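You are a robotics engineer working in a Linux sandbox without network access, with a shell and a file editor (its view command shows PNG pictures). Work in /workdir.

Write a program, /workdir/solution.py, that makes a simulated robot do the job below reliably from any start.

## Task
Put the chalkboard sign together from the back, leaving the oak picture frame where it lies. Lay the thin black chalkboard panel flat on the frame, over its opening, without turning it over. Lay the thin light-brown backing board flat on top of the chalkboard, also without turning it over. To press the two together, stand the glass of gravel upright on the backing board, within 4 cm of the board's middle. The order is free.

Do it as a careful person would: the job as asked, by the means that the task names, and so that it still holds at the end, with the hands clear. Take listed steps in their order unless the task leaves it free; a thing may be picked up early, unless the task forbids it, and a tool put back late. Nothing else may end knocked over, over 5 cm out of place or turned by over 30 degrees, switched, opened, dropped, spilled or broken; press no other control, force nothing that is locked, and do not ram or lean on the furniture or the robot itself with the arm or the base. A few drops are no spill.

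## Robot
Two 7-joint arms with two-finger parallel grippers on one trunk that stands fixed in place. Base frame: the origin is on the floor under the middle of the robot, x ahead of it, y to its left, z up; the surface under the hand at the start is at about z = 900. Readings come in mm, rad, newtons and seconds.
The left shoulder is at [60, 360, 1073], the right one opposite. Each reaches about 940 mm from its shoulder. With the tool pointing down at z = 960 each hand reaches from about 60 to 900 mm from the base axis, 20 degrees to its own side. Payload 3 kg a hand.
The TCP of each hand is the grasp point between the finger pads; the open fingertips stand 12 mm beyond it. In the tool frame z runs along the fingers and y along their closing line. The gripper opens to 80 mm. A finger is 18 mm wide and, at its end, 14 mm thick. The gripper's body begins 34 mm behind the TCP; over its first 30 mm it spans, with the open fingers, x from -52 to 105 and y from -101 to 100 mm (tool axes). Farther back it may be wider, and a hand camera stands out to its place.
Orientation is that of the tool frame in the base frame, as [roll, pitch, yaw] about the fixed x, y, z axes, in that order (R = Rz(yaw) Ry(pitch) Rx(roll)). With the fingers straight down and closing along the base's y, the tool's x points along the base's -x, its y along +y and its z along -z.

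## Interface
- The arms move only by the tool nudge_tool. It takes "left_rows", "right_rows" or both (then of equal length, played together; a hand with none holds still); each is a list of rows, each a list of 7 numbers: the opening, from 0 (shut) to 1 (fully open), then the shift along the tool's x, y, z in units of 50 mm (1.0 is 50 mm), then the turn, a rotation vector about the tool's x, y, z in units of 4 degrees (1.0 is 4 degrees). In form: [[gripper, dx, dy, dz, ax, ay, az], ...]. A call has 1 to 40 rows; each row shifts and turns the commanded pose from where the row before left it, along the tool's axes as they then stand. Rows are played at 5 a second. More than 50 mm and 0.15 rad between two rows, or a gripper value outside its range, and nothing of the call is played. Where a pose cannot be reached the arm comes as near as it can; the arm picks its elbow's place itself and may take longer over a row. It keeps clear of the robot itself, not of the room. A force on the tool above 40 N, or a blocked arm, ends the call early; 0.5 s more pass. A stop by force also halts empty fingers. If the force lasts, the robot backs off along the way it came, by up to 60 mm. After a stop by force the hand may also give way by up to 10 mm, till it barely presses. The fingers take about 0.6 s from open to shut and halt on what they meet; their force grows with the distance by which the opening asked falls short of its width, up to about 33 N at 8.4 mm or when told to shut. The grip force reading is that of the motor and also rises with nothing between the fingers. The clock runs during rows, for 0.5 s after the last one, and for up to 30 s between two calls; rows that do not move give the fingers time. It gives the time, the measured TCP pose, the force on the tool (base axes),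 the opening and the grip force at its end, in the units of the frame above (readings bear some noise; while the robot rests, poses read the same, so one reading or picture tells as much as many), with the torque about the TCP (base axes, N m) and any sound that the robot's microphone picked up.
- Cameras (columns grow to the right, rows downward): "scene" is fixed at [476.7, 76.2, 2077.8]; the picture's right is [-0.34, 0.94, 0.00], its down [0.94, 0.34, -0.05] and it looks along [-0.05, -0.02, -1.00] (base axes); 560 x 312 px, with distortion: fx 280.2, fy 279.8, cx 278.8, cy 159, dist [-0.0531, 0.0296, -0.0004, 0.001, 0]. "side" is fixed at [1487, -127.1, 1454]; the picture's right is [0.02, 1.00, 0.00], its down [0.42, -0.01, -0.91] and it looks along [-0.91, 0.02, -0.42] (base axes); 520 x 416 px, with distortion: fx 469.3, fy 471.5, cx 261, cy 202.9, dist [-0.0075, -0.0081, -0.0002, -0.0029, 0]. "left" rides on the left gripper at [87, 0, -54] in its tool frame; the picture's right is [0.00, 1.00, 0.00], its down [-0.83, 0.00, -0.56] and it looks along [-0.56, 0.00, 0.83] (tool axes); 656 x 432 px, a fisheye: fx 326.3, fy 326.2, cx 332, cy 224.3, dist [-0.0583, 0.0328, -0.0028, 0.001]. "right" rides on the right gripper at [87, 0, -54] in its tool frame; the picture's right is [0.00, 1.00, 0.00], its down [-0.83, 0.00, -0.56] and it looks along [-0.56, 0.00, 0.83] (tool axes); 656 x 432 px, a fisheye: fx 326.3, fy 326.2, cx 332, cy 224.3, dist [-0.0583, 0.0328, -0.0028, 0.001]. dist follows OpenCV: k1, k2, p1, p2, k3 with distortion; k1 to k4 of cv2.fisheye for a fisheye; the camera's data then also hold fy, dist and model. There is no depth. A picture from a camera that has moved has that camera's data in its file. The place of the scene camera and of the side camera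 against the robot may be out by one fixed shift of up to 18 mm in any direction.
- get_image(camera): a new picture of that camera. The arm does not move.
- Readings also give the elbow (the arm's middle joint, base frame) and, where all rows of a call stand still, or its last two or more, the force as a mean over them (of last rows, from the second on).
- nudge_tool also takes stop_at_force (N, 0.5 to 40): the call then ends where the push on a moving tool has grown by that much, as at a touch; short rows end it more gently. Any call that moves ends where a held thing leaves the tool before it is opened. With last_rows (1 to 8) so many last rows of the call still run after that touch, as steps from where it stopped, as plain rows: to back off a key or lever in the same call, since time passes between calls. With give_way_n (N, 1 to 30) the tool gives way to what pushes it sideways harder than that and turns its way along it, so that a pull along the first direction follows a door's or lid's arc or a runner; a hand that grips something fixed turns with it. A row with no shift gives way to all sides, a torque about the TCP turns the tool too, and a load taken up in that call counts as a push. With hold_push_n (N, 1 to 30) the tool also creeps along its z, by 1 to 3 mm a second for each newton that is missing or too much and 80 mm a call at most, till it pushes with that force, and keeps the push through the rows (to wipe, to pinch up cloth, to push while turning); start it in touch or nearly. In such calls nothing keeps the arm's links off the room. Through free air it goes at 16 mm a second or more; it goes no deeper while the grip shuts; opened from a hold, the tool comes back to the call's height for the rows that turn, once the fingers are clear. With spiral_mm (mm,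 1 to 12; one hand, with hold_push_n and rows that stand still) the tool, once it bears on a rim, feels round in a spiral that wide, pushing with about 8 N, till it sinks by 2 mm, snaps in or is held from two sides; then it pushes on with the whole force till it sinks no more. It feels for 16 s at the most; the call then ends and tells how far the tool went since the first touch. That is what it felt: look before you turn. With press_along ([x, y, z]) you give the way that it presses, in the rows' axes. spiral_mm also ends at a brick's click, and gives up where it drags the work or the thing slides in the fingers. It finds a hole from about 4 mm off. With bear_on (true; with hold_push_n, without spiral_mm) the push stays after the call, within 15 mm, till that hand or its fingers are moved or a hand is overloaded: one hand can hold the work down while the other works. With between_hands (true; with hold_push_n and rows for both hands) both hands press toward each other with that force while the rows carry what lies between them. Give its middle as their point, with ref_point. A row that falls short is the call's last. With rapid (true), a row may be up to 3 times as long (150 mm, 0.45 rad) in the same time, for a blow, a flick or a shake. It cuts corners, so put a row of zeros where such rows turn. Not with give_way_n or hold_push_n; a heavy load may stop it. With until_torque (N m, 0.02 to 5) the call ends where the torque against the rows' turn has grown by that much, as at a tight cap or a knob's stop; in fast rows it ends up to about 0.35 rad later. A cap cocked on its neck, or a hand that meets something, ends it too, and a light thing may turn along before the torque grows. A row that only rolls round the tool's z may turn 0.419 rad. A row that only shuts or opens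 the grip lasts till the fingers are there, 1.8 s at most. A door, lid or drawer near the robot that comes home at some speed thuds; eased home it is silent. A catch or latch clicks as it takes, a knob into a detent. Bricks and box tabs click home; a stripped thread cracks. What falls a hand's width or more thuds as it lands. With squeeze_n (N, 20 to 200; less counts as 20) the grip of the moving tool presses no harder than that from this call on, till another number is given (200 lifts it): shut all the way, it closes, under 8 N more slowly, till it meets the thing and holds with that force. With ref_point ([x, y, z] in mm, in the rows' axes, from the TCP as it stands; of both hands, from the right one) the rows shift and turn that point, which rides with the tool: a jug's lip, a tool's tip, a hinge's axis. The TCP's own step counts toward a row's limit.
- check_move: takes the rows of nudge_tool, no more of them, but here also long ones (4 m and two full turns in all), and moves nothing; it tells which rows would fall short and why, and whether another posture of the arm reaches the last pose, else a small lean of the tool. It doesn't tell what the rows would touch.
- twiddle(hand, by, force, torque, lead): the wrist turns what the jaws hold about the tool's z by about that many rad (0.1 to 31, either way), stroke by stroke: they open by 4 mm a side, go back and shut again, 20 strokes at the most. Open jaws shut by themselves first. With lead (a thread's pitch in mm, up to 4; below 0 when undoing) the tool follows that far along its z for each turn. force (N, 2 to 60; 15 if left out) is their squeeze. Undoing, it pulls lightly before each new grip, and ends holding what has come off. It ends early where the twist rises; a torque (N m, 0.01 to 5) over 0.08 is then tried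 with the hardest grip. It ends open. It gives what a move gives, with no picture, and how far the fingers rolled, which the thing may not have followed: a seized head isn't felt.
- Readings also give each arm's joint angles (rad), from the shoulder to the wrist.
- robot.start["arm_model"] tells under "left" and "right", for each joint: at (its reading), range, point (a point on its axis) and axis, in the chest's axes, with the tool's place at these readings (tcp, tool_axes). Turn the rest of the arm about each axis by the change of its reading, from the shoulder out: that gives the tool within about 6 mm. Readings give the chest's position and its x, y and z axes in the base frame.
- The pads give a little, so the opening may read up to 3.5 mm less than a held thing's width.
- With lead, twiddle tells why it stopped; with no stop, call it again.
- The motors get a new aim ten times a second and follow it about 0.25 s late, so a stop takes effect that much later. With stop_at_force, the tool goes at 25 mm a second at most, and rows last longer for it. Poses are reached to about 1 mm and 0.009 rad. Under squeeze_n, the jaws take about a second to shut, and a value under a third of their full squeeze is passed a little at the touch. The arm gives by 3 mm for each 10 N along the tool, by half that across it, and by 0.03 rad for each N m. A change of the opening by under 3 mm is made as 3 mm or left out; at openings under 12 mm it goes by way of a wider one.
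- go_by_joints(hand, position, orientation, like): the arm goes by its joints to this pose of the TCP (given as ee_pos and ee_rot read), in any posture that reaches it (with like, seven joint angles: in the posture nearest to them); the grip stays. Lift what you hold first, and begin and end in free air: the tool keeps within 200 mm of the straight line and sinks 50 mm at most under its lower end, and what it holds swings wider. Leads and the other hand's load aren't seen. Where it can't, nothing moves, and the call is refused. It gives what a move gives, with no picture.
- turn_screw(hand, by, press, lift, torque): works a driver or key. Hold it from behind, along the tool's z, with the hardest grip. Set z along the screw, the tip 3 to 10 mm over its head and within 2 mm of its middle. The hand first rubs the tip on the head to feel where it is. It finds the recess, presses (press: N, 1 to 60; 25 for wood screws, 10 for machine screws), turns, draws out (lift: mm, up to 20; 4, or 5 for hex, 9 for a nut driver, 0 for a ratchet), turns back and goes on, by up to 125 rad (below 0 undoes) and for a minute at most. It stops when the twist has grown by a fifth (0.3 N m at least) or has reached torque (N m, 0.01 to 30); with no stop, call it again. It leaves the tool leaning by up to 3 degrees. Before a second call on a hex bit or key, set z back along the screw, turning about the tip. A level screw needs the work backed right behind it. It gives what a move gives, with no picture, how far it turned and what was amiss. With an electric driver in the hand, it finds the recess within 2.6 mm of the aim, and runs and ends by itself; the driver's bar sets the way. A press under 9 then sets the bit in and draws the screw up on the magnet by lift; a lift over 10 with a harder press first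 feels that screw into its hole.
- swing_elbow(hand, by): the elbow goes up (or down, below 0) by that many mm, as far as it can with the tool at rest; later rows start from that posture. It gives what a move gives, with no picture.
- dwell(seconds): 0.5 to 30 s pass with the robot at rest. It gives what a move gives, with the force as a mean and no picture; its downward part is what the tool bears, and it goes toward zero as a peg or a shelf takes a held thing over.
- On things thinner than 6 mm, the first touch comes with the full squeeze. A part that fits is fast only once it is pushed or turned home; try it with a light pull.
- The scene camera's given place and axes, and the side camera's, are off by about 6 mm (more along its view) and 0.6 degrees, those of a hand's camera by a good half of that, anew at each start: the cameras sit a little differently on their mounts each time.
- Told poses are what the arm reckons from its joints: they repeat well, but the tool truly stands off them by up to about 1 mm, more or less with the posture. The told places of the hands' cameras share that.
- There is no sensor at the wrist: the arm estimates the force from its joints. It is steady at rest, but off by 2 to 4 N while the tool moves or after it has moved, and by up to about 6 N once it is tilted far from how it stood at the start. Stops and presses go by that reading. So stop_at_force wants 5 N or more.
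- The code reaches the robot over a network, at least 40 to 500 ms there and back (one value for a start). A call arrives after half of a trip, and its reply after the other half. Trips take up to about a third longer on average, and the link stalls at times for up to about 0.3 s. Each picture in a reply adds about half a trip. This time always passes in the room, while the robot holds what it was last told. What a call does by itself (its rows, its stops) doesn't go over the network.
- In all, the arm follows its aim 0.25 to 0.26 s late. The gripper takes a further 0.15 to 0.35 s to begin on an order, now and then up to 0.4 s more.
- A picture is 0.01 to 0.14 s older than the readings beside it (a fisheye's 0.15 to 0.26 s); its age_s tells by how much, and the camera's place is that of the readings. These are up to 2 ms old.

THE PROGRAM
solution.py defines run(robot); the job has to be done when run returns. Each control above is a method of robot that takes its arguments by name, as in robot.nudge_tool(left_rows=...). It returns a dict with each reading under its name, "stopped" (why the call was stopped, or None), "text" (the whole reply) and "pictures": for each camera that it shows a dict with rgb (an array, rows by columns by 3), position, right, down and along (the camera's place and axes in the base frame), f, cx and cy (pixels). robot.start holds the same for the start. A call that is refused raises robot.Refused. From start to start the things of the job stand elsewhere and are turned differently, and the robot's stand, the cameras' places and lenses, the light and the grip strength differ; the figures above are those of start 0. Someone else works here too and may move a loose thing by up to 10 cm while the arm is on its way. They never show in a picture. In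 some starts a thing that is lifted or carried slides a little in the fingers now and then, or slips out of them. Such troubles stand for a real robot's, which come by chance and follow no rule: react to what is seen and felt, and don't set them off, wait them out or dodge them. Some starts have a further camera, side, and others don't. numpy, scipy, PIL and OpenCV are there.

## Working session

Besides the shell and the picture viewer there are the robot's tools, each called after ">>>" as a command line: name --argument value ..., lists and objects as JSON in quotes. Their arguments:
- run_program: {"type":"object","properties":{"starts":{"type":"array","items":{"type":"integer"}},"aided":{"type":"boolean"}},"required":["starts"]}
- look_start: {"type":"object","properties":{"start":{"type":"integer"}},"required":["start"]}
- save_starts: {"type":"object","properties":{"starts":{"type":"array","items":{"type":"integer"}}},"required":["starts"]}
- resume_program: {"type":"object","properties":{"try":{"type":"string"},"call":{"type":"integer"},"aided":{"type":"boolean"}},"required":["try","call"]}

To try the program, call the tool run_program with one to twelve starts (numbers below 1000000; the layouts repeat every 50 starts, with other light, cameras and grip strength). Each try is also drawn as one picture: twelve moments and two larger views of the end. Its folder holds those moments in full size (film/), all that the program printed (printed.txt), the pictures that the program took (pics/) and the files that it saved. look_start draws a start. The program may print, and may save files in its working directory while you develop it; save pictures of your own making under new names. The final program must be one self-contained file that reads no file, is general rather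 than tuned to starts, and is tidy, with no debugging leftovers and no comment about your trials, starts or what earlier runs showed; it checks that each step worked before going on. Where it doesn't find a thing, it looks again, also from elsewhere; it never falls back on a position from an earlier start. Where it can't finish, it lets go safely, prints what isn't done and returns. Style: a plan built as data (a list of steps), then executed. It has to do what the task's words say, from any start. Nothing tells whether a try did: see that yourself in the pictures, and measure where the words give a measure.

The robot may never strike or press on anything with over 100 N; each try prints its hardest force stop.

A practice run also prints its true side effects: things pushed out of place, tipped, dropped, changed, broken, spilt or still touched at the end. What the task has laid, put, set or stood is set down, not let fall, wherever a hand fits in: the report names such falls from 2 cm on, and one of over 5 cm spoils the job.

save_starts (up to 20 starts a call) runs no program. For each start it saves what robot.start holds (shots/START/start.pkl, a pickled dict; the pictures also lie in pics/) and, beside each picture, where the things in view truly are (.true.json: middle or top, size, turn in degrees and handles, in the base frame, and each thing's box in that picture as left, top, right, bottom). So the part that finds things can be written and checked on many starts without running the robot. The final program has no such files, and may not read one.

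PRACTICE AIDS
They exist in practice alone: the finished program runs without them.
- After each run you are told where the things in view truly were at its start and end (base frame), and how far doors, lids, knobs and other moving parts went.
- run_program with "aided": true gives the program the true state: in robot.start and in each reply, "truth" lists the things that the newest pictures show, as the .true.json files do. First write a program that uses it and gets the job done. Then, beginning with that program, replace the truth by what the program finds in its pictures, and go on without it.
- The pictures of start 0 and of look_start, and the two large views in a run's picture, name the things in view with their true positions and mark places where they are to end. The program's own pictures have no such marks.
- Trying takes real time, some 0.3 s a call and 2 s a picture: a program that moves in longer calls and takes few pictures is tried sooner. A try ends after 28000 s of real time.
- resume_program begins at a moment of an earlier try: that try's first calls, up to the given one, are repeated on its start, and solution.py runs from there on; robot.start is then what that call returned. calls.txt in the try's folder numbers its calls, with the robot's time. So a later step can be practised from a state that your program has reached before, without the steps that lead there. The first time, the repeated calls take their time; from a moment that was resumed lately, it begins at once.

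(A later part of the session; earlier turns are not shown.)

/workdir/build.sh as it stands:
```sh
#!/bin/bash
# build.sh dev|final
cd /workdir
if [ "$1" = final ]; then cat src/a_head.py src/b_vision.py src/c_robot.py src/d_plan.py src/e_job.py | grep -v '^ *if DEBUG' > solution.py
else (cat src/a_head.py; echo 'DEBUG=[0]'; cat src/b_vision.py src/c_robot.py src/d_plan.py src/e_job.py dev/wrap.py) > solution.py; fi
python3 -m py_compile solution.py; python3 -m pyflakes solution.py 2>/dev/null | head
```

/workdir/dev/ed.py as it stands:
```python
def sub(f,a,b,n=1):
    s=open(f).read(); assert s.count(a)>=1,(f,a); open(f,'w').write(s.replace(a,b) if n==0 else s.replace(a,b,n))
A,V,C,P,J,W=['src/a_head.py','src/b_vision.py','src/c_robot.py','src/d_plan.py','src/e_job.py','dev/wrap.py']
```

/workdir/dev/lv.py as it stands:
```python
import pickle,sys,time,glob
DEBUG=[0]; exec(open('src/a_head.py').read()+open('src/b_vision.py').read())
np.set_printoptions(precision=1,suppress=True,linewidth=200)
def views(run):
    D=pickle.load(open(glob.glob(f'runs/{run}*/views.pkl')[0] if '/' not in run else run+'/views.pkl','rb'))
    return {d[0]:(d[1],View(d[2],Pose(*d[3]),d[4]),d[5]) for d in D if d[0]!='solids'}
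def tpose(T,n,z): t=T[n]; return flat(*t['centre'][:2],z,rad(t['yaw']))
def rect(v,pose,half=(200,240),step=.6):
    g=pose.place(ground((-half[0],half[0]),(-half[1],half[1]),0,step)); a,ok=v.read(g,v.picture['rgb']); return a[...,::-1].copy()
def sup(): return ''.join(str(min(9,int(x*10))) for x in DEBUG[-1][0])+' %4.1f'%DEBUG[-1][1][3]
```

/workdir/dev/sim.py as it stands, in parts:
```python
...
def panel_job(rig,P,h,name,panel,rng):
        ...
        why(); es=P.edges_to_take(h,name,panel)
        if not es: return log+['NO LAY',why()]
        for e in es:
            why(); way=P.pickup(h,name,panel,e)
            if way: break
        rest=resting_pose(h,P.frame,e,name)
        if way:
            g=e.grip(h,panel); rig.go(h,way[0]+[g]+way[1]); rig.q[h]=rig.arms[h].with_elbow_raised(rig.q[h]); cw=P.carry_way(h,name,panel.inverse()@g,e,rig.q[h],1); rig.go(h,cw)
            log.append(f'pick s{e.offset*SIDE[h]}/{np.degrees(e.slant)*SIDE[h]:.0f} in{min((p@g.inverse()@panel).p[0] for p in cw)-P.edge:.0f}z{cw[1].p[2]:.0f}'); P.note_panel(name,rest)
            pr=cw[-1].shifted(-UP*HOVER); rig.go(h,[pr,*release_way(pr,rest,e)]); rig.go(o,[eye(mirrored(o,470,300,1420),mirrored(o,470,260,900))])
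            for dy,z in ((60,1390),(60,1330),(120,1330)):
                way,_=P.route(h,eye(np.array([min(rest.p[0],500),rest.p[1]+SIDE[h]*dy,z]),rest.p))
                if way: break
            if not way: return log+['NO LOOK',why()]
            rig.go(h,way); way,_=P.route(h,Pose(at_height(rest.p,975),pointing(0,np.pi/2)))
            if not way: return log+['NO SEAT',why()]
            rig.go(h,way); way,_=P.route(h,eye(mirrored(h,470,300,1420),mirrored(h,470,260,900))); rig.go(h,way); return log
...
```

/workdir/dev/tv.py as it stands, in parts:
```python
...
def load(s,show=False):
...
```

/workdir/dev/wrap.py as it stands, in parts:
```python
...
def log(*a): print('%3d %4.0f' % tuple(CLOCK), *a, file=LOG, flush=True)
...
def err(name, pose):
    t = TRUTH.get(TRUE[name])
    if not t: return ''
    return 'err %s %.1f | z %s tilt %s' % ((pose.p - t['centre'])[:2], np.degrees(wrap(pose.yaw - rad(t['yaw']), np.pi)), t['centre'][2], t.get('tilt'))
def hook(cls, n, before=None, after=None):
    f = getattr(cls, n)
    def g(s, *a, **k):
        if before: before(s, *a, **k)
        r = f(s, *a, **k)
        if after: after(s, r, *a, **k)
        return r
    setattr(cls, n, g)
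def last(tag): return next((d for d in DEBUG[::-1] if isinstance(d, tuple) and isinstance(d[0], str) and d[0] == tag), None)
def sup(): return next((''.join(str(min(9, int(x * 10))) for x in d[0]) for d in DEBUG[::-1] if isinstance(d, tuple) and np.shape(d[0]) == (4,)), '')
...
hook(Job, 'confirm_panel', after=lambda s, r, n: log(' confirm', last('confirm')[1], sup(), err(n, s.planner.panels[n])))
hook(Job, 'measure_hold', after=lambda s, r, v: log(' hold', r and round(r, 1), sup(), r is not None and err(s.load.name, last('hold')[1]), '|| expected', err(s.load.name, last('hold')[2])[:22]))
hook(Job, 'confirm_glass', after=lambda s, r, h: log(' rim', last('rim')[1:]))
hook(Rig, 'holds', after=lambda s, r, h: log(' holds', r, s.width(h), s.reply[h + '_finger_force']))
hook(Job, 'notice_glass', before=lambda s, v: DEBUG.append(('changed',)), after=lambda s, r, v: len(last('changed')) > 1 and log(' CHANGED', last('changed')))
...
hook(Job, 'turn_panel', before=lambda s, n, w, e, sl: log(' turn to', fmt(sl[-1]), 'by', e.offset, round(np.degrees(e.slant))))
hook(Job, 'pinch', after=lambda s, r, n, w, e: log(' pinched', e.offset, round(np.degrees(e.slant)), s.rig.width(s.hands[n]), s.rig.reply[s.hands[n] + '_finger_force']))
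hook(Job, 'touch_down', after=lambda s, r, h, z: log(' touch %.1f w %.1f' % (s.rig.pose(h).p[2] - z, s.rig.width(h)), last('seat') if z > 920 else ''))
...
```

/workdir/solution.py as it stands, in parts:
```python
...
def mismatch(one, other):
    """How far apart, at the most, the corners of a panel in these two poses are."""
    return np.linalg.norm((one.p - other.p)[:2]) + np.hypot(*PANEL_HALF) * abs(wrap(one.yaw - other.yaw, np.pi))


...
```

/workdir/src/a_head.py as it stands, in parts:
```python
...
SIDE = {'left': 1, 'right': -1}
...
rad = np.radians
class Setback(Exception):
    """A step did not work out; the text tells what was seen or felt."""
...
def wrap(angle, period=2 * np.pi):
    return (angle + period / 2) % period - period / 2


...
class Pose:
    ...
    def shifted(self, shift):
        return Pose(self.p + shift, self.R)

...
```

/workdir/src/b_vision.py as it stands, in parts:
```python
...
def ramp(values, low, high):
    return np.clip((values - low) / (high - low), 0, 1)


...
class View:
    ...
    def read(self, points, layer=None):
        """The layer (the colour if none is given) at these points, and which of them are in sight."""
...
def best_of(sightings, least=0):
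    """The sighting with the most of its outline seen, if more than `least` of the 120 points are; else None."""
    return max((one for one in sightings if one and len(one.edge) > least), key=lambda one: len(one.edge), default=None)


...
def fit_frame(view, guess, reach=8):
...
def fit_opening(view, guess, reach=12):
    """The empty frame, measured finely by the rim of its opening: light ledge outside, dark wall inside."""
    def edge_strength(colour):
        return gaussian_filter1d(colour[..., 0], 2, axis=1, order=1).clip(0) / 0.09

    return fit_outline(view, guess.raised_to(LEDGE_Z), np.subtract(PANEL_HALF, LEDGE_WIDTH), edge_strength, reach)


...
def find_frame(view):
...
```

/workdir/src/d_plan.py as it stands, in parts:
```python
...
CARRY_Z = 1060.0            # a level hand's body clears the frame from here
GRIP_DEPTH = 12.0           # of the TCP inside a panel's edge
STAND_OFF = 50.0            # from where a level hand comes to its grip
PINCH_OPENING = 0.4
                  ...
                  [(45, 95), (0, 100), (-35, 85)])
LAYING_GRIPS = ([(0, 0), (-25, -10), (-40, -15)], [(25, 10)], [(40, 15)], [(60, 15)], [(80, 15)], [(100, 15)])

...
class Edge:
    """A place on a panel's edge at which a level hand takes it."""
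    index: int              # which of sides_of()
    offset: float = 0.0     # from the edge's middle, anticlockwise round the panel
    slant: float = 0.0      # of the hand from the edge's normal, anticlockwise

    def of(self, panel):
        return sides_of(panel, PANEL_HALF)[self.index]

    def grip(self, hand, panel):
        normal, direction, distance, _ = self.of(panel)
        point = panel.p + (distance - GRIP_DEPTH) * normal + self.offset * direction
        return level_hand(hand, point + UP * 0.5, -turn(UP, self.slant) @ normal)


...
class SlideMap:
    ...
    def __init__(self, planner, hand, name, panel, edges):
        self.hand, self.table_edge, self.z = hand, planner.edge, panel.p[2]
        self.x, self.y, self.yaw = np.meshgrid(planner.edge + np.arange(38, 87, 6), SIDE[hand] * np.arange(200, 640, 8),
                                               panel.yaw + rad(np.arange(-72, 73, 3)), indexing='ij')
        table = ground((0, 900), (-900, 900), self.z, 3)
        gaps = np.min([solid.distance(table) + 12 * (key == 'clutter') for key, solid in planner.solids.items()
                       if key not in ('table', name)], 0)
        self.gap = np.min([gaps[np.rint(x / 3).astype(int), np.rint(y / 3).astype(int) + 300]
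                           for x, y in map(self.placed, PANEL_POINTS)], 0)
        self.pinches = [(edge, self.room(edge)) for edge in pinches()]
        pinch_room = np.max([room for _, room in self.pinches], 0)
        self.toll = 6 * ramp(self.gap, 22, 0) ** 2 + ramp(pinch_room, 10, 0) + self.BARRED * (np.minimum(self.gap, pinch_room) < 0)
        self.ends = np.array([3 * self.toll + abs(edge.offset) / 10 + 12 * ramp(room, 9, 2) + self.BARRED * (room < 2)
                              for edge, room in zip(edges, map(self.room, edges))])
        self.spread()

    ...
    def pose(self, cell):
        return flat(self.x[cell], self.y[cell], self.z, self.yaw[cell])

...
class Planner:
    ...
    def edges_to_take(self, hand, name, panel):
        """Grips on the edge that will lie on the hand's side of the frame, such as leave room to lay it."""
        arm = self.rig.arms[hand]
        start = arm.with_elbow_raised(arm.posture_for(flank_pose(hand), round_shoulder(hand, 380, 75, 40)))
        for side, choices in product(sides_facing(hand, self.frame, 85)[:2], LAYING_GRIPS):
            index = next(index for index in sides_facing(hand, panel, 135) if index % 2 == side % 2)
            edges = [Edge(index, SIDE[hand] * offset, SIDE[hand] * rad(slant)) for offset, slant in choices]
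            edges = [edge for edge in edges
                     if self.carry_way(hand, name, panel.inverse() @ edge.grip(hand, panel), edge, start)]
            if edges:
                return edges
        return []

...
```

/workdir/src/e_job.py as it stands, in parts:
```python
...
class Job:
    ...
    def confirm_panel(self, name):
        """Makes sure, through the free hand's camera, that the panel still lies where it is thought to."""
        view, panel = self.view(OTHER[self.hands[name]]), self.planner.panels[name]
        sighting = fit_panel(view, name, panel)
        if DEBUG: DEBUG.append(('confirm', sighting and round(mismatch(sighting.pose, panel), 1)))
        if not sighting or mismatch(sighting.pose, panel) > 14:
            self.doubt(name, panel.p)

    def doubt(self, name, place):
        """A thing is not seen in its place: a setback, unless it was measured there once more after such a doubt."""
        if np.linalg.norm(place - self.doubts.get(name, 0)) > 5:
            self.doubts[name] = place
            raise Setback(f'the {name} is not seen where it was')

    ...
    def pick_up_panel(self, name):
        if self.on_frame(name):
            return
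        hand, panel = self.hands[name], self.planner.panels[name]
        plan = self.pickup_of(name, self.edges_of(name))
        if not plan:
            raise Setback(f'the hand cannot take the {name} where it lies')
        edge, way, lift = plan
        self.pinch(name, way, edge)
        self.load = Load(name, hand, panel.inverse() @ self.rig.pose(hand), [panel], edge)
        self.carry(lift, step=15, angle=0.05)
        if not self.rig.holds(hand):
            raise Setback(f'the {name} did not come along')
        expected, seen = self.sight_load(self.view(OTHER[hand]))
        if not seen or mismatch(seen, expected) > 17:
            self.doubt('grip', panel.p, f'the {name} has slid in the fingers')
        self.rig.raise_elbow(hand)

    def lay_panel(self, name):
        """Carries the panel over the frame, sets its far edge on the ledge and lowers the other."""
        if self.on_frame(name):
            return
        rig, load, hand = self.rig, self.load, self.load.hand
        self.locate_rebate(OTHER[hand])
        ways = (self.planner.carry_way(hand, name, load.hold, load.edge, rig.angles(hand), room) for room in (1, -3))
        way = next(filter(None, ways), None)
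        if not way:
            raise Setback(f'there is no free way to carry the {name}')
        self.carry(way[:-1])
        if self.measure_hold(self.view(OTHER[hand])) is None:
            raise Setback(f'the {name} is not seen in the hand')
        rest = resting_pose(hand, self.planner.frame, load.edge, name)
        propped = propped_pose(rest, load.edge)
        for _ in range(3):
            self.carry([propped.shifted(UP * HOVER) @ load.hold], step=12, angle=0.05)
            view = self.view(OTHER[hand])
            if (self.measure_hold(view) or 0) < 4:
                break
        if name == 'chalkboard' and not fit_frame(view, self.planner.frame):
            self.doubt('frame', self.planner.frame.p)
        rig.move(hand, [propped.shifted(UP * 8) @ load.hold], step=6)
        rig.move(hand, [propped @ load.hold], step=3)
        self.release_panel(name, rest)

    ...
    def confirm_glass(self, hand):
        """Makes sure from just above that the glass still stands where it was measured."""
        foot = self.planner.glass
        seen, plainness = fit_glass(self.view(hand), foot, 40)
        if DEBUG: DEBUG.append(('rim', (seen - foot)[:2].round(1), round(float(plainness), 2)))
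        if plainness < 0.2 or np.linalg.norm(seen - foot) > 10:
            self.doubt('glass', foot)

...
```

```bash
cd /workdir; cat > /tmp/e2.py <<'EOF'
exec(open('dev/ed.py').read())
sub(J,'''    def doubt(self, name, place):
        """A thing is not seen in its place: a setback, unless it was measured there once more after such a doubt."""
        if np.linalg.norm(place - self.doubts.get(name, 0)) > 5:
            self.doubts[name] = place
            raise Setback(f'the {name} is not seen where it was')''','''    def doubt(self, text, place):
        """A glance belies a measured place: a setback, unless that place was measured anew after the same doubt."""
        if np.linalg.norm(place - self.doubts.get(text, 0)) > 5:
            self.doubts[text] = place
            raise Setback(text)''')
sub(J,"self.doubt(name, panel.p)","self.doubt(f'the {name} is not seen where it was', panel.p)")
sub(J,"self.doubt('grip', panel.p, f'the {name} has slid in the fingers')","self.doubt(f'the {name} does not sit in the fingers as it was gripped', panel.p)")
sub(J,"self.doubt('frame', self.planner.frame.p)","self.doubt('the frame is not seen where it was', self.planner.frame.p)")
sub(J,"self.doubt('glass', foot)","self.doubt('the glass is not seen where it was', foot)")
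# depth
sub(P,"GRIP_DEPTH = 12.0           # of the TCP inside a panel's edge\n","PINCH_DEPTH = 12.0          # of the TCP inside a panel's edge, at the least\n")
sub(P,"LAYING_GRIPS = ([(0, 0), (-25, -10), (-40, -15)], [(25, 10)], [(40, 15)], [(60, 15)], [(80, 15)], [(100, 15)])",
'''LAYING_GRIPS = ([(0, 0, 20), (-25, -10, 19), (-40, -15, 16), (0, 0, 12), (-25, -10, 12), (-40, -15, 12)],
                [(25, 10, 12)], [(40, 15, 12)], [(60, 15, 12)], [(80, 15, 12)], [(100, 15, 12)])''')
sub(P,"""anticlockwise

    def of(""","""anticlockwise
    depth: float = PINCH_DEPTH

    def of(""")
sub(P,"(distance - GRIP_DEPTH)","(distance - self.depth)")
sub(P,"""        self.ends = np.array([3 * self.toll + abs(edge.offset) / 10 + 12 * ramp(room, 9, 2) + self.BARRED * (room < 2)
                              for edge, room in zip(edges, map(self.room, edges))])""",
"""        self.ends = np.array([3 * self.toll + abs(edge.offset) / 10 + 2 * (20 - edge.depth) + 12 * ramp(room, 9, 2)
                              + self.BARRED * (room < 2) for edge, room in zip(edges, map(self.room, edges))])""")
sub(P,"SIDE[hand] * rad(slant)) for offset, slant in choices]","SIDE[hand] * rad(slant), depth) for offset, slant, depth in choices]")
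sub('dev/sim.py',"{np.degrees(e.slant)*SIDE[h]:.0f} in","{np.degrees(e.slant)*SIDE[h]:.0f}/D{e.depth:.0f} in")
EOF
python3 /tmp/e2.py; nproc; time (seq 0 29 | xargs -P 4 -n 1 python3 dev/sim.py | sort -n > /tmp/sim1.txt); sed -e 's/\[[^]]*\]//g' /tmp/sim1.txt | cut -c1-200
```

```text
2
0 drag  0 turn -21  pick s0/0/D20 in11z1060 || drag  0 turn -36  pick s0/0/D20 in44z1060 || left pitch 80 swing 0 flip 0 1 17 0
1 drag  6 turn 33  pick s0/0/D20 in38z1060 || drag  0 turn -36  pick s0/0/D20 in44z1060 || right pitch 55 swing -0 flip 0 1 14 0
2 drag  0 turn 36  pick s0/0/D20 in44z1060 || drag  0 turn -30  turn -6  pick s0/0/D20 in48z1060 || left pitch 55 swing 65 flip 0 1 16 7
3 drag  0 turn 36  pick s0/0/D20 in44z1060 || drag  0 turn -36  pick s0/0/D20 in44z1060 || left pitch 65 swing -0 flip 0 1 13 0
4 drag  0 turn 36  turn 0  pick s0/0/D20 in44z1150 || drag  0 turn -36  turn 0  pick s0/0/D20 in44z1060 || left pitch 80 swing 0 flip 0 1 15 0
5 drag  0 turn 36  pick s0/0/D20 in44z1150 || drag  0 turn -36  turn 0  pick s0/0/D20 in44z1060 || right pitch 80 swing -0 flip 0 1 11 0
6 drag  0 pick s-25/-10/D19 in36z1150 || drag  0 turn -36  pick s0/0/D20 in44z1060 || right pitch 80 swing 0 flip 0 1 13 0
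7 drag  0 turn 36  pick s0/0/D20 in44z1060 || drag  0 turn -36  pick s0/0/D20 in44z1060 || right pitch 65 swing -0 flip 0 1 16 0
8 drag  0 turn -24  pick s0/0/D20 in51z1150 || drag  0 turn -36  pick s0/0/D20 in44z1060 || left pitch 80 swing 0 flip 0 2 19 0
9 drag  0 turn 36  pick s0/0/D20 in44z1060 || drag  0 turn -36  pick s0/0/D20 in44z1060 || right pitch 65 swing -0 flip 0 1 16 0
10 drag  0 turn 36  pick s0/0/D20 in44z1060 || drag  0 turn -36  pick s0/0/D20 in44z1060 || left pitch 65 swing 0 flip 0 1 16 0
11 drag  0 turn 33  pick s0/0/D20 in38z1060 || drag  0 turn -36  pick s0/0/D20 in45z1060 || right pitch 55 swing 0 flip 0 1 16 0
12 drag  0 turn 36  pick s0/0/D20 in44z1060 || drag  0 turn -36  pick s0/0/D20 in44z1060 || right pitch 80 swing 0 flip 0 1 16 0
13 drag  0 turn 36  pick s0/0/D20 in44z1060 || drag  0 turn -36  pick s0/0/D20 in44z1060 || right pitch 45 swing 0 flip 0 1 8 0
14 drag  0 turn 33  drag  0 pick s0/0/D20 in49z1060 || drag  0 turn -36  pick s0/0/D20 in44z1060 || right pitch 65 swing 0 flip 0 1 22 0
15 drag  -6 turn -21  pick s25/10/D12 in47z1150 || drag  0 turn 15  pick s-40/-15/D16 in51z1060 || left pitch 65 swing -0 flip 0 1 39 0
16 drag  0 turn -12  pick s-40/-15/D16 in52z1060 || drag  0 turn 9  pick s-40/-15/D16 in61z1060 || left pitch 55 swing 0 flip 0 1 10 0
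17 drag  0 turn 33  pick s0/0/D20 in38z1060 || drag  0 turn -36  pick s0/0/D20 in44z1060 || right pitch 80 swing -0 flip 0 1 16 0
18 drag  0 turn 30  turn 0  pick s0/0/D20 in44z1150 || drag  0 turn -36  pick s0/0/D20 in44z1060 || left pitch 80 swing -0 flip 0 1 31 0
19 drag  0 turn 30  turn 6  pick s0/0/D20 in45z1060 || drag  0 turn -36  pick s0/0/D20 in44z1060 || right pitch 80 swing -0 flip 0 1 21 0
20 drag  0 turn -21  turn -9  pick s40/15/D12 in49z1060 || drag  0 turn 9  turn 12  pick s-25/-10/D19 in61z1060 || right pitch 65 swing 0 flip 0 1 59 0
21 drag  0 pick s-25/-10/D19 in33z1150 || drag  0 turn 12  turn 9  pick s-25/-10/D19 in53z1060 || left pitch 55 swing -0 flip 0 1 17 0
22 drag  0 turn 36  pick s0/0/D20 in44z1060 || drag  0 turn -36  pick s0/0/D20 in44z1060 || left pitch 80 swing -0 flip 0 1 15 0
23 drag  0 turn -12  pick s-40/-15/D16 in44z1150 || drag  0 turn 18  pick s0/0/D20 in50z1060 || right pitch 80 swing -0 flip 0 1 16 0
24 drag  0 turn 33  pick s0/0/D20 in46z1060 || drag  0 turn -36  pick s0/0/D20 in38z1060 || right pitch 80 swing -0 flip 0 1 16 0
25 drag  0 turn 24  pick s0/0/D20 in38z1060 || drag  0 turn -36  pick s0/0/D20 in44z1060 || left pitch 65 swing 0 flip 0 1 15 0
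26 drag  0 turn -18  pick s25/10/D12 in53z1150 || drag  0 turn 12  pick s-40/-15/D12 in34z1060 || right pitch 55 swing 0 flip 0 1 33 0
27 drag  0 turn 36  pick s0/0/D20 in44z1150 || drag  0 turn -30  turn -6  pick s0/0/D20 in44z1060 || left pitch 65 swing 0 flip 0 1 19 0
28 drag  0 turn 36  pick s0/0/D20 in44z1060 || drag  0 turn -36  pick s0/0/D20 in44z1060 || right pitch 80 swing -0 flip 0 1 15 0
29 drag  0 turn 12  pick s60/15/D12 in38z1060 || drag  0 turn -36  pick s0/0/D20 in44z1060 || right pitch 65 swing 0 flip 0 1 22 0
real	2m44.159s
user	5m7.867s
sys	0m3.374s
```

```bash
cd /workdir; python3 - <<'EOF'
exec(open('dev/ed.py').read())
sub(W,"hook(Job, 'measure_hold', after=lambda s, r, v: log(' hold', r and round(r, 1), sup(), r is not None and err(s.load.name, last('hold')[1]), '|| expected', err(s.load.name, last('hold')[2])[:22]))",
"hook(Job, 'sight_load', after=lambda s, r, v: log(' hold', r[1] and (round(mismatch(*r), 1), last('droop')[1:], err(s.load.name, r[1])), '|| expected', err(s.load.name, r[0])[:22]))")
sub(W,"log(' pinched', e.offset, round(np.degrees(e.slant)),","log(' pinched', e.offset, round(np.degrees(e.slant)), e.depth,")
sub(W,"hook(Rig, 'holds', after=lambda s, r, h: log(","hook(Rig, 'holds', after=lambda s, r, h: r or log(")
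EOF
sed -i 's#dev/wrap.py) > solution.py#dev/wrap.py $2) > solution.py#' build.sh; ./build.sh dev
```

```text
(no output)
```

>>> run_program --starts '[110,113,64,67,68,69]' --aided true

```text
start 110: the program ran to its end; ended at 355 s after 192 calls; force stops 0; side effects: none; picture: runs/019_start110/film.png
truly, at the start (base frame, mm): chalkboard panel middle [420.0, 447.0, 901.0], turned -180.0 degrees; oak picture frame middle [480.0, 0.0, 921.0], turned 0.0 degrees; backing board middle [420.0, -400.0, 901.0], turned -180.0 degrees; glass of gravel middle [857.0, 17.0, 950.0], turned 87.0 degrees; cordless glue gun middle [743.0, 293.0, 1025.0], turned -14.0 degrees; glue gun trigger middle [721.0, 298.0, 1038.0], slid to -0.0 (shut 0.0, open 14.0); battery pack middle [696.0, 304.0, 923.0], turned -14.0 degrees; cotton rag middle [617.0, -472.0, 907.0], its own corners [[573.0, -385.0, 907.0], [582.0, -588.0, 909.0], [694.0, -560.0, 901.0], [643.0, -358.0, 901.0]], 44% lying open; lettering sheet middle [805.0, -462.0, 900.0], its own corners [[669.0, -349.0, 900.0], [662.0, -565.0, 900.0], [941.0, -574.0, 900.0], [948.0, -359.0, 900.0]], 100% lying open; chalk marker middle [639.0, -670.0, 908.0], turned 2.0 degrees; masking tape middle [550.0, -695.0, 912.0], turned -70.0 degrees; small foam pumpkin middle [780.0, 522.0, 921.0], turned -90.0 degrees; pencil middle [665.0, -685.0, 904.0], turned 86.0 degrees
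truly, at the end (base frame, mm): chalkboard panel middle [481.0, 0.0, 938.0], turned -180.0 degrees; oak picture frame middle [480.0, 0.0, 921.0], turned 0.0 degrees; backing board middle [481.0, 0.0, 940.0], turned -180.0 degrees; glass of gravel middle [481.0, 1.0, 991.0], turned 87.0 degrees; cordless glue gun middle [743.0, 293.0, 1025.0], turned -14.0 degrees; glue gun trigger middle [721.0, 298.0, 1038.0], slid to -0.0 (shut 0.0, open 14.0); battery pack middle [696.0, 304.0, 923.0], turned -14.0 degrees
truly, parts that move: glue gun trigger slides from 0 (shut) to 14 (open) mm: -0 at the start, -0 to -0 on the way, -0 at the end; glue gun switch slides from 0 (shut) to 11 (open) mm: 11 at the start, 11 to 11 on the way, 11 at the end; staple gun lever turns from 0 (shut) to 25 (open) degrees: -0 at the start, -0 to -0 on the way, -0 at the end
The sign is put together and the glass stands on it.

start 113: the program ran to its end; ended at 386 s after 179 calls; force stops 0; side effects: none; picture: runs/019_start113/film.png
truly, at the start (base frame, mm): chalkboard panel middle [420.0, 410.0, 901.0], turned 0.0 degrees; oak picture frame middle [466.0, 0.0, 921.0], turned 2.0 degrees; backing board middle [420.0, -400.0, 901.0], turned -180.0 degrees; glass of gravel middle [929.0, -68.0, 950.0], turned -89.0 degrees; cordless glue gun middle [743.0, 293.0, 1025.0], turned -14.0 degrees; glue gun trigger middle [721.0, 298.0, 1038.0], slid to -0.0 (shut 0.0, open 14.0); battery pack middle [696.0, 304.0, 923.0], turned -14.0 degrees; cotton rag middle [617.0, -472.0, 907.0], its own corners [[573.0, -385.0, 907.0], [582.0, -588.0, 909.0], [694.0, -560.0, 901.0], [643.0, -358.0, 901.0]], 44% lying open; lettering sheet middle [805.0, -462.0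, 900.0], its own corners [[669.0, -349.0, 900.0], [662.0, -565.0, 900.0], [941.0, -574.0, 900.0], [948.0, -359.0, 900.0]], 100% lying open
truly, at the end (base frame, mm): chalkboard panel middle [463.0, 9.0, 943.0], turned 2.0 degrees; oak picture frame middle [466.0, 0.0, 921.0], turned 2.0 degrees; backing board middle [464.0, 9.0, 945.0], turned -178.0 degrees; glass of gravel middle [465.0, 9.0, 996.0], turned -86.0 degrees; cordless glue gun middle [743.0, 293.0, 1025.0], turned -14.0 degrees; glue gun trigger middle [721.0, 298.0, 1038.0], slid to -0.0 (shut 0.0, open 14.0); battery pack middle [696.0, 304.0, 923.0], turned -14.0 degrees
truly, parts that move: glue gun trigger slides from 0 (shut) to 14 (open) mm: -0 at the start, -0 to -0 on the way, -0 at the end; glue gun switch slides from 0 (shut) to 11 (open) mm: 11 at the start, 11 to 11 on the way, 11 at the end; staple gun lever turns from 0 (shut) to 25 (open) degrees: -0 at the start, -0 to -0 on the way, -0 at the end
The sign is put together and the glass stands on it.

start 64: the program ran to its end; ended at 373 s after 206 calls; force stops 0; side effects: none; picture: runs/019_start64/film.png
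truly, at the start (base frame, mm): chalkboard panel middle [410.0, 362.0, 901.0], turned 2.0 degrees; oak picture frame middle [430.0, -50.0, 921.0], turned 0.0 degrees; backing board middle [370.0, -450.0, 901.0], turned -180.0 degrees; glass of gravel middle [859.0, -31.0, 950.0], turned -60.0 degrees; cordless glue gun middle [693.0, 243.0, 1025.0], turned -14.0 degrees; glue gun trigger middle [671.0, 248.0, 1038.0], slid to -0.0 (shut 0.0, open 14.0); battery pack middle [646.0, 254.0, 923.0], turned -14.0 degrees; cotton rag middle [567.0, -522.0, 907.0], its own corners [[523.0, -435.0, 907.0], [532.0, -638.0, 909.0], [644.0, -610.0, 901.0], [593.0, -408.0, 901.0]], 44% lying open; lettering sheet middle [755.0, -512.0, 900.0], its own corners [[619.0, -399.0, 900.0], [612.0, -615.0, 900.0], [891.0, -624.0, 900.0], [898.0, -409.0, 900.0]], 100% lying open; chalk marker middle [589.0, -720.0, 908.0], turned 2.0 degrees; masking tape middle [500.0, -745.0, 912.0], turned -70.0 degrees
truly, at the end (base frame, mm): chalkboard panel middle [431.0, -50.0, 938.0], turned 0.0 degrees; oak picture frame middle [430.0, -50.0, 921.0], turned 0.0 degrees; backing board middle [431.0, -50.0, 940.0], turned -180.0 degrees; glass of gravel middle [431.0, -50.0, 991.0], turned -59.0 degrees; cordless glue gun middle [693.0, 243.0, 1025.0], turned -14.0 degrees; glue gun trigger middle [671.0, 248.0, 1038.0], slid to -0.0 (shut 0.0, open 14.0); battery pack middle [646.0, 254.0, 923.0], turned -14.0 degrees
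truly, parts that move: glue gun trigger slides from 0 (shut) to 14 (open) mm: -0 at the start, -0 to -0 on the way, -0 at the end; glue gun switch slides from 0 (shut) to 11 (open) mm: 11 at the start, 11 to 11 on the way, 11 at the end; staple gun lever turns from 0 (shut) to 25 (open) degrees: -0 at the start, -0 to -0 on the way, -0 at the end
Could not slide the chalkboard to the table's edge: the chalkboard is not seen where it was
The sign is put together and the glass stands on it.

start 67: the program ran to its end; ended at 349 s after 189 calls; force stops 0; side effects: none; picture: runs/019_start67/film.png
truly, at the start (base frame, mm): chalkboard panel middle [486.0, 423.0, 901.0], turned 2.0 degrees; oak picture frame middle [530.0, -50.0, 921.0], turned 0.0 degrees; backing board middle [470.0, -450.0, 901.0], turned 180.0 degrees; glass of gravel middle [872.0, -177.0, 950.0], turned 118.0 degrees; cordless glue gun middle [793.0, 242.0, 1025.0], turned -14.0 degrees; glue gun trigger middle [771.0, 248.0, 1038.0], slid to -0.0 (shut 0.0, open 14.0); battery pack middle [746.0, 254.0, 923.0], turned -14.0 degrees; cotton rag middle [667.0, -522.0, 907.0], its own corners [[623.0, -435.0, 907.0], [632.0, -638.0, 909.0], [744.0, -610.0, 901.0], [693.0, -408.0, 901.0]], 44% lying open
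truly, at the end (base frame, mm): chalkboard panel middle [530.0, -50.0, 938.0], turned 0.0 degrees; oak picture frame middle [530.0, -50.0, 921.0], turned 0.0 degrees; backing board middle [530.0, -51.0, 940.0], turned 180.0 degrees; glass of gravel middle [530.0, -49.0, 991.0], turned 118.0 degrees; cordless glue gun middle [793.0, 242.0, 1025.0], turned -14.0 degrees; glue gun trigger middle [771.0, 248.0, 1038.0], slid to -0.0 (shut 0.0, open 14.0)
truly, parts that move: glue gun trigger slides from 0 (shut) to 14 (open) mm: -0 at the start, -0 to -0 on the way, -0 at the end; glue gun switch slides from 0 (shut) to 11 (open) mm: 11 at the start, 11 to 11 on the way, 11 at the end; staple gun lever turns from 0 (shut) to 25 (open) degrees: -0 at the start, -0 to -0 on the way, -0 at the end
Could not slide the chalkboard to the table's edge: the chalkboard is not seen where it was
The sign is put together and the glass stands on it.

start 68: the program ran to its end; ended at 387 s after 207 calls; force stops 0; side effects: none; picture: runs/019_start68/film.png
truly, at the start (base frame, mm): chalkboard panel middle [376.0, 431.0, 901.0], turned 6.0 degrees; oak picture frame middle [430.0, 0.0, 921.0], turned 0.0 degrees; backing board middle [370.0, -400.0, 901.0], turned 180.0 degrees; glass of gravel middle [743.0, 56.0, 950.0], turned 71.0 degrees; glue gun trigger middle [671.0, 298.0, 1038.0], slid to -0.0 (shut 0.0, open 14.0); cordless glue gun middle [693.0, 292.0, 1025.0], turned -14.0 degrees; battery pack middle [646.0, 304.0, 923.0], turned -14.0 degrees; cotton rag middle [567.0, -472.0, 907.0], its own corners [[523.0, -385.0, 907.0], [532.0, -588.0, 909.0], [644.0, -560.0, 901.0], [593.0, -358.0, 901.0]], 44% lying open; lettering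 sheet middle [755.0, -462.0, 900.0], its own corners [[619.0, -350.0, 900.0], [612.0, -565.0, 900.0], [891.0, -575.0, 900.0], [898.0, -359.0, 900.0]], 100% lying open; staple gun lever middle [882.0, -346.0, 911.0], turned to -0.0 degrees (shut 0.0, open 25.0); small foam pumpkin middle [730.0, 522.0, 921.0], turned -90.0 degrees; staple gun middle [954.0, -338.0, 911.0], turned -90.0 degrees
truly, at the end (base frame, mm): chalkboard panel middle [430.0, 1.0, 938.0], turned 0.0 degrees; oak picture frame middle [430.0, 0.0, 921.0], turned 0.0 degrees; backing board middle [432.0, 0.0, 940.0], turned 180.0 degrees; glass of gravel middle [430.0, 1.0, 991.0], turned 72.0 degrees; cordless glue gun middle [693.0, 292.0, 1025.0], turned -14.0 degrees; glue gun trigger middle [671.0, 298.0, 1038.0], slid to -0.0 (shut 0.0, open 14.0); battery pack middle [646.0, 304.0, 923.0], turned -14.0 degrees
truly, parts that move: glue gun trigger slides from 0 (shut) to 14 (open) mm: -0 at the start, -0 to -0 on the way, -0 at the end; staple gun lever turns from 0 (shut) to 25 (open) degrees: -0 at the start, -0 to -0 on the way, -0 at the end; glue gun switch slides from 0 (shut) to 11 (open) mm: 11 at the start, 11 to 11 on the way, 11 at the end
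Could not pick up the chalkboard: the chalkboard does not sit in the fingers as it was gripped
The sign is put together and the glass stands on it.

start 69: the program ran to its end; ended at 380 s after 190 calls; force stops 0; side effects: none; picture: runs/019_start69/film.png
truly, at the start (base frame, mm): chalkboard panel middle [470.0, 360.0, 901.0], turned 0.0 degrees; oak picture frame middle [530.0, -50.0, 921.0], turned 0.0 degrees; backing board middle [470.0, -450.0, 901.0], turned -180.0 degrees; glass of gravel middle [822.0, -300.0, 950.0], turned -95.0 degrees; cordless glue gun middle [793.0, 243.0, 1025.0], turned -14.0 degrees; glue gun trigger middle [771.0, 248.0, 1038.0], slid to -0.0 (shut 0.0, open 14.0); cotton rag middle [667.0, -522.0, 907.0], its own corners [[623.0, -435.0, 907.0], [632.0, -638.0, 909.0], [744.0, -610.0, 901.0], [693.0, -408.0, 901.0]], 44% lying open; battery pack middle [746.0, 254.0, 923.0], turned -14.0 degrees; masking tape middle [600.0, -745.0, 912.0], turned -70.0 degrees
truly, at the end (base frame, mm): chalkboard panel middle [530.0, -50.0, 938.0], turned 0.0 degrees; oak picture frame middle [530.0, -50.0, 921.0], turned 0.0 degrees; backing board middle [531.0, -51.0, 940.0], turned -180.0 degrees; glass of gravel middle [531.0, -51.0, 991.0], turned -95.0 degrees; cordless glue gun middle [793.0, 243.0, 1025.0], turned -14.0 degrees; glue gun trigger middle [771.0, 248.0, 1038.0], slid to -0.0 (shut 0.0, open 14.0)
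truly, parts that move: glue gun trigger slides from 0 (shut) to 14 (open) mm: -0 at the start, -0 to -0 on the way, -0 at the end; glue gun switch slides from 0 (shut) to 11 (open) mm: 11 at the start, 11 to 11 on the way, 11 at the end; staple gun lever turns from 0 (shut) to 25 (open) degrees: -0 at the start, -0 to -0 on the way, -0 at the end
The sign is put together and the glass stands on it.
```

```bash
cd /workdir; cut -c1-170 runs/019_start113/log.txt; echo; grep -B6 -A8 SETBACK runs/019_start68/log.txt | cut -c1-170; grep -h "drag to\|  panel" runs/019_start110/log.txt | head -4
```

```text
  0    0 find the things on the table
 11   18  mount left [ 1.2 -2.4  3.2] [0.  0.  0.2]
 17   30  mount right [2.2 0.2 2.3] [-0.1  0.2 -0.1]
 26   45  frame right [464.2   8.4] 1.5 8949 err [-1.8  8.4] -0.5 | z 921.0 tilt 0
 26   45  edge 312.0 glass [928.5 -70.  900. ] err [-0.5 -2. ] 89.0 | z 950.0 tilt 0 frame err [-1.8  8.4] -0.5 | z 921.0 tilt 0
 26   45 slide the chalkboard to the table's edge
 29   48  panel [419.3 410.4] -0.1 err [-0.7  0.4] -0.1 | z 901.0 tilt 0
 30   51  drag to [362. 456.] -0.1
 32   60  touch 15.6 w 79.9 
 34   61  confirm 2.1 6199 err [-0.7  0.4] -0.1 | z 901.0 tilt 0
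 39   72  panel [367.1 452.8] -0.2 err [-0.9 -0.2] -0.2 | z 901.0 tilt 0
 39   72  turn to [356. 456.] 35.8 by 109.5 15
 42   81  confirm 3.8 9489 err [-0.9 -0.2] -0.2 | z 901.0 tilt 0
 45   89  pinched 109.5 15 12.0 2.4 27.0
 48   96 pick up the chalkboard
 51  104  confirm 4.8 9699 err [-2. -3.] -0.2 | z 901.0 tilt 0
 54  111  pinched 0 0 20 2.4 27.4
 59  119  hold (np.float64(4.9), (0, 83), 'err [ 1.4 -1.8] -0.2 | z 1059.0 tilt 0') || expected err [-1.7 -2.8] -0.7 |
 59  119 lay the chalkboard on the frame
 62  124  frame right [464.2   8.4] 1.5 8949 err [-1.8  8.4] -0.5 | z 921.0 tilt 0
 67  133  hold (np.float64(5.8), (0, 113), 'err [ 0.9 -0.2] -0.0 | z 1060.0 tilt 0') || expected err [-2.8 -1.4] -0.6 |
 70  137  hold (np.float64(0.4), (0, 115), 'err [1.  0.4] -0.5 | z 1004.0 tilt 15') || expected err [0.9 0.2] -0.5 | z
 75  151  touch 18.3 w 0.0 None
 80  163 seat the chalkboard in the rebate
 84  171  panel [464.8   9. ] 1.7 err [ 1.8 -0. ] -0.3 | z 943.0 tilt 0
 86  178  touch 20.3 w 79.7 ('seat', array([0.6, 0.6]), 0.15)
 91  188  panel [464.6   8.7] 1.7 err [ 1.6 -0.3] -0.3 | z 943.0 tilt 0
 92  191  seated ('seat', array([0.4, 0.4]), 0.16) err [ 1.2 -0.6] -0.5 | z 943.0 tilt 0
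 92  191 slide the backing board to the table's edge
 95  194  panel [ 419.9 -400.6] -0.0 err [-0.1 -0.6] -0.0 | z 901.0 tilt 0
 96  198  drag to [ 362. -440.] -0.0
 98  205  touch 14.6 w 79.7 
100  206  confirm 2.1 6892 err [-0.1 -0.6] -0.0 | z 901.0 tilt 0
105  217  panel [ 364.8 -437.9] -0.2 err [-0.2  0.1] -0.2 | z 901.0 tilt 0
105  217  turn to [ 350. -440.] -33.2 by -109.5 -15
108  225  confirm 3.1 9799 err [-0.2  0.1] -0.2 | z 901.0 tilt 0
111  233  pinched -109.5 -15 12.0 1.9 27.0
114  240 pick up the backing board
117  246  confirm 3.7 9798 err [0. 0.] -0.2 | z 901.0 tilt 0
120  253  pinched 0 0 20 1.9 27.3
125  261  hold (np.float64(1.3), (0, 94), 'err [-0.2  0.7] 0.4 | z 1061.0 tilt 0') || expected err [0.4 0.3] 0.2 | z 
125  261 lay the backing board on the frame
128  265  frame left [463.4   8.5] 1.6 9999 err [-2.6  8.5] -0.4 | z 921.0 tilt 0
133  274  hold (np.float64(0.9), (0, 116), 'err [-0.1 -0.3] -0.1 | z 1060.0 tilt 0') || expected err [ 0.4 -0.8] -0.1 |
136  279  hold (np.float64(0.3), (0, 115), 'err [ 0.2 -0.1] -0.4 | z 1006.0 tilt 15') || expected err [ 0.3 -0.1] -0.5 |
141  293  touch 21.0 w 0.0 None
146  306 seat the backing board in the rebate
150  313  panel [462.9   5.1] 1.6 err [-1.1 -0.9] -0.4 | z 945.0 tilt 0
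152  320  touch 20.2 w 79.9 ('seat', array([-0.5, -3.4]), 0.05)
157  329  panel [463.1   7.6] 1.6 err [-0.9 -1.4] -0.4 | z 945.0 tilt 0
158  333  seated ('seat', array([-0.3, -0.9]), 0.05) err [-0.6 -0.5] -0.4 | z 945.0 tilt 0
158  333 pick up the glass
161  337  glass right [928.5 -69.5 900. ] 0.69 0.19 err [-0.5 -1.5] 89.0 | z 950.0 tilt 0
164  342  rim (array([ 1. , -0.5]), 0.69)
167  352 stand the glass on the backing board
175  378 check the sign
178  382  glass right [467.   9. 941.] 0.38 0.15 err [2. 0.] 86.0 | z 996.0 tilt 0
179  386 cpu 22

 42   70  confirm 1.1 9378 err [-0.5 -0.2] 0.1 | z 901.0 tilt 0
 45   78  pinched 109.5 15 12.0 2.1 34.9
 48   84 pick up the chalkboard
 51   91  confirm 1.3 9689 err [-1. -1.] 0.1 | z 901.0 tilt 0
 54   98  pinched 0 0 20 2.1 34.8
 59  105  hold (np.float64(43.1), (6, 45), 'err [-10.5  16.5] 1.8 | z 1057.0 tilt 6') || expected err [-8.2 -6.8] -3.6 |
 59  105 SETBACK the chalkboard does not sit in the fingers as it was gripped {'glue': 60, 'reach': 24}
 65  116 slide the chalkboard to the table's edge
 68  122  panel [308.6 448.3] 36.8 err [-0.4 -0.7] -0.2 | z 901.0 tilt 0
 68  122 pick up the chalkboard
 71  133  confirm 0.7 9589 err [-0.4 -0.7] -0.2 | z 901.0 tilt 0
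 74  140  pinched 0 0 20 2.1 35.2
 79  146  hold (np.float64(1.9), (0, 86), 'err [ 0.2 -0.8] 0.1 | z 1059.0 tilt 0') || expected err [-0.3  0.1] 0.4 | 
 79  146 lay the chalkboard on the frame
 82  150  frame right [429.1   1.5] 0.0 8858 err [-0.9  1.5] 0.0 | z 921.0 tilt 0
 29   38  panel [418.7 448.2] 0.1 err [-1.3  1.2] 0.1 | z 901.0 tilt 0
 30   41  drag to [350. 448.] 0.1
 39   58  panel [354.9 447.3] 0.1 err [-1.1  1.3] 0.1 | z 901.0 tilt 0
 84  148  panel [480.4   0.6] 0.3 err [-0.6 -0.4] 0.3 | z 938.0 tilt 0
```

```bash
cd /workdir; cat > /tmp/v1.py <<'EOF'
exec(open('dev/lv.py').read())
Vs=views('runs/019_start113'); print(list(Vs))
h,v,T=Vs[26]
tp=tpose(T,'oak picture frame',937)
r=best_of([find_frame(v)]); print('rough',r.pose.p-tp.p,np.degrees(r.pose.yaw),len(r.edge),sup(), v.camera.p)
for reach in (12,8,5):
    f=fit_opening(v,r.pose,reach); print(reach,f.pose.p-tp.p,np.degrees(f.pose.yaw),sup(),len(f.edge))
im=rect(v,tp,(180,220),.5)
for sx in(-1,1):
    for k,c in((117.5,(0,255,0)),):
        y=int((180+sx*k)/.5); im[y,::6]=c
    x=int((220+sx*160)/.5); im[::6,x]=(0,255,0)
cv2.imwrite('/tmp/a.png',im)
EOF
python3 /tmp/v1.py
```

```text
[-2, -1, 8, 11, 14, 17, 20, 22, 26, 29, 34, 39, 42, 51, 59, 62, 67, 70, 84, 91, 95, 100, 105, 108, 117, 125, 128, 133, 136, 150, 157, 161, 164, 178]
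rough [  1.   -0.1 -16. ] 1.5385526480440161 87 0001  0.0 [ 469.1  -43.2 1377. ]
12 [-1.8  8.4  0. ] 1.5030825166755775 8949  2.5 99
8 [0.5 0.2 0. ] 1.6057260573108978 8858  0.4 91
5 [0.5 0.2 0. ] 1.6057260573108978 8858  0.4 91
```

View /tmp/a.png

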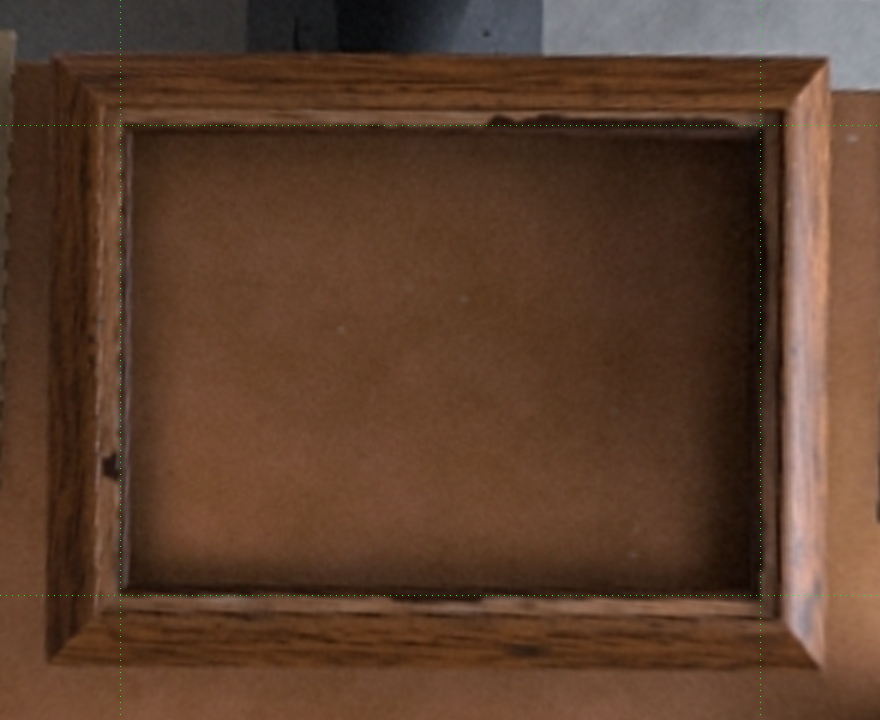

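```bash
cd /workdir; cat > dev/t3.py <<'EOF'
exec(open('dev/lv.py').read())
import re
rows=[]
for run in sorted(glob.glob('runs/01[5-9]_start*')+glob.glob('runs/02*_start*')):
    try: Vs=views(run)
    except Exception as e: continue
    calls=[int(l.split()[0]) for l in open(run+'/log.txt') if '  frame ' in l and 'edge' not in l]
    for c in calls[:1]:
        if c not in Vs: continue
        h,v,T=Vs[c]; tp=tpose(T,'oak picture frame',937)
        r=best_of([fit_frame(v,tp.shifted(np.array([4,-4,0]))),find_frame(v)])
        e=lambda s: '%5.1f %5.1f %4.1f'%(*(s.pose.p-tp.p)[:2],np.degrees(wrap(s.pose.yaw-tp.yaw,np.pi))) if s else 'none'
        out=[run[5:],e(r),len(r.edge)]
        for reach in (12,5):
            f=fit_opening(v,r.pose,reach); out+=['|',e(f),sup()]
        print(*out)
EOF
python3 dev/t3.py
```

```text
015_start50  -0.8  -0.8 -0.0 90 |  -0.9  -1.0  0.0 8758  0.2 |  -0.9  -1.0  0.0 8758  0.2
015_start56  -0.2   0.9  0.0 90 |  -0.1   0.3  0.1 8658  0.1 |  -0.1   0.3  0.1 8658  0.1
015_start65   0.7   1.4  0.5 101 |   0.4   1.5  0.5 9659  0.7 |   0.4   1.5  0.5 9659  0.7
015_start71  -0.1   1.2 -0.7 90 |  -0.7   0.6 -0.6 8759 -0.2 |  -0.7   0.6 -0.6 8759 -0.2
017_start58  -1.0  -0.8  0.5 84 |  -1.4  -0.9  0.7 9658 -0.1 |  -1.4  -0.9  0.7 9658 -0.1
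017_start65   0.5   1.0  0.6 101 |   0.1   1.1  0.6 9659  0.9 |   0.1   1.1  0.6 9659  0.9
017_start66   2.2  -1.0 -0.4 91 |   2.1  -0.7 -0.3 8769  0.6 |   2.1  -0.7 -0.3 8769  0.6
017_start70  -1.0  -0.6 -0.2 89 |  -1.4  -0.7 -0.2 9659 -0.3 |  -1.4  -0.7 -0.2 9659 -0.3
017_start73  -0.0  -1.6  0.4 90 |  -0.3  -1.5  0.5 8859  0.3 |  -0.3  -1.5  0.5 8859  0.3
017_start76   0.3   1.9 -0.4 112 |   0.6   1.8 -0.4 8959  0.7 |   0.6   1.8 -0.4 8959  0.7
017_start77   0.5  -0.2  0.2 83 |   0.7  -0.3  0.2 8758  0.2 |   0.7  -0.3  0.2 8758  0.2
017_start79  -0.3   0.4  0.2 87 |  -0.5   0.5  0.1 5986  0.2 |  -0.5   0.5  0.1 5986  0.2
018_start51   0.7   1.2 -0.1 86 |   0.4   1.1  0.0 8759  0.8 |   0.4   1.1  0.0 8759  0.8
018_start52  -0.9  -0.6  0.0 82 |  -0.2  -1.4  0.1 8758  0.1 |  -0.2  -1.4  0.1 8758  0.1
018_start54   0.4  -1.5  0.1 82 |  -0.4  -0.5  0.1 8659  0.3 |  -0.4  -0.5  0.1 8659  0.3
018_start55  -0.2  -1.1  0.1 82 |  -0.7  -0.7  0.2 8558  0.2 |  -0.7  -0.7  0.2 8558  0.2
018_start57   0.5   0.2 -0.5 84 |   0.2   0.3 -0.4 8659  0.2 |   0.2   0.3 -0.4 8659  0.2
018_start59  -0.8   0.7  0.0 90 |  -1.0   0.6  0.1 8858  0.2 |  -1.0   0.6  0.1 8858  0.2
018_start60   0.7   0.1  0.1 89 |   0.8  -0.5  0.1 8659 -0.3 |   0.8  -0.5  0.1 8659 -0.3
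018_start61   1.4   1.4  0.0 90 |   1.6   0.6  0.1 9655  0.0 |   1.6   0.6  0.1 9655  0.0
018_start62   0.7   0.8  0.1 83 |   0.8   0.6  0.0 8759  0.3 |   0.8   0.6  0.0 8759  0.3
018_start63   0.6   0.7 -0.5 86 |   0.3   0.9 -0.4 8659  0.4 |   0.3   0.9 -0.4 8659  0.4
019_start110  -1.0   0.1  0.1 88 |  -0.7  -0.3  0.1 8758  0.0 |  -0.7  -0.3  0.1 8758  0.0
019_start113   1.0  -0.1 -0.5 87 |  -1.8   8.4 -0.5 8949  2.5 |   0.5   0.2 -0.4 8858  0.4
019_start64   0.2  -0.8  0.1 84 |   0.4  -0.9  0.1 8659  0.3 |   0.4  -0.9  0.1 8659  0.3
019_start67   0.9   0.2 -0.1 90 |   0.9   0.1 -0.0 9759  0.2 |   0.9   0.1 -0.0 9759  0.2
019_start68  -1.0   1.9 -0.0 85 |  -0.9   1.7  0.1 8758  0.1 |  -0.9   1.7  0.1 8758  0.1
019_start69   0.7   0.3 -0.0 89 |   0.6   0.3 -0.0 8659 -0.0 |   0.6   0.3 -0.0 8659 -0.0
```

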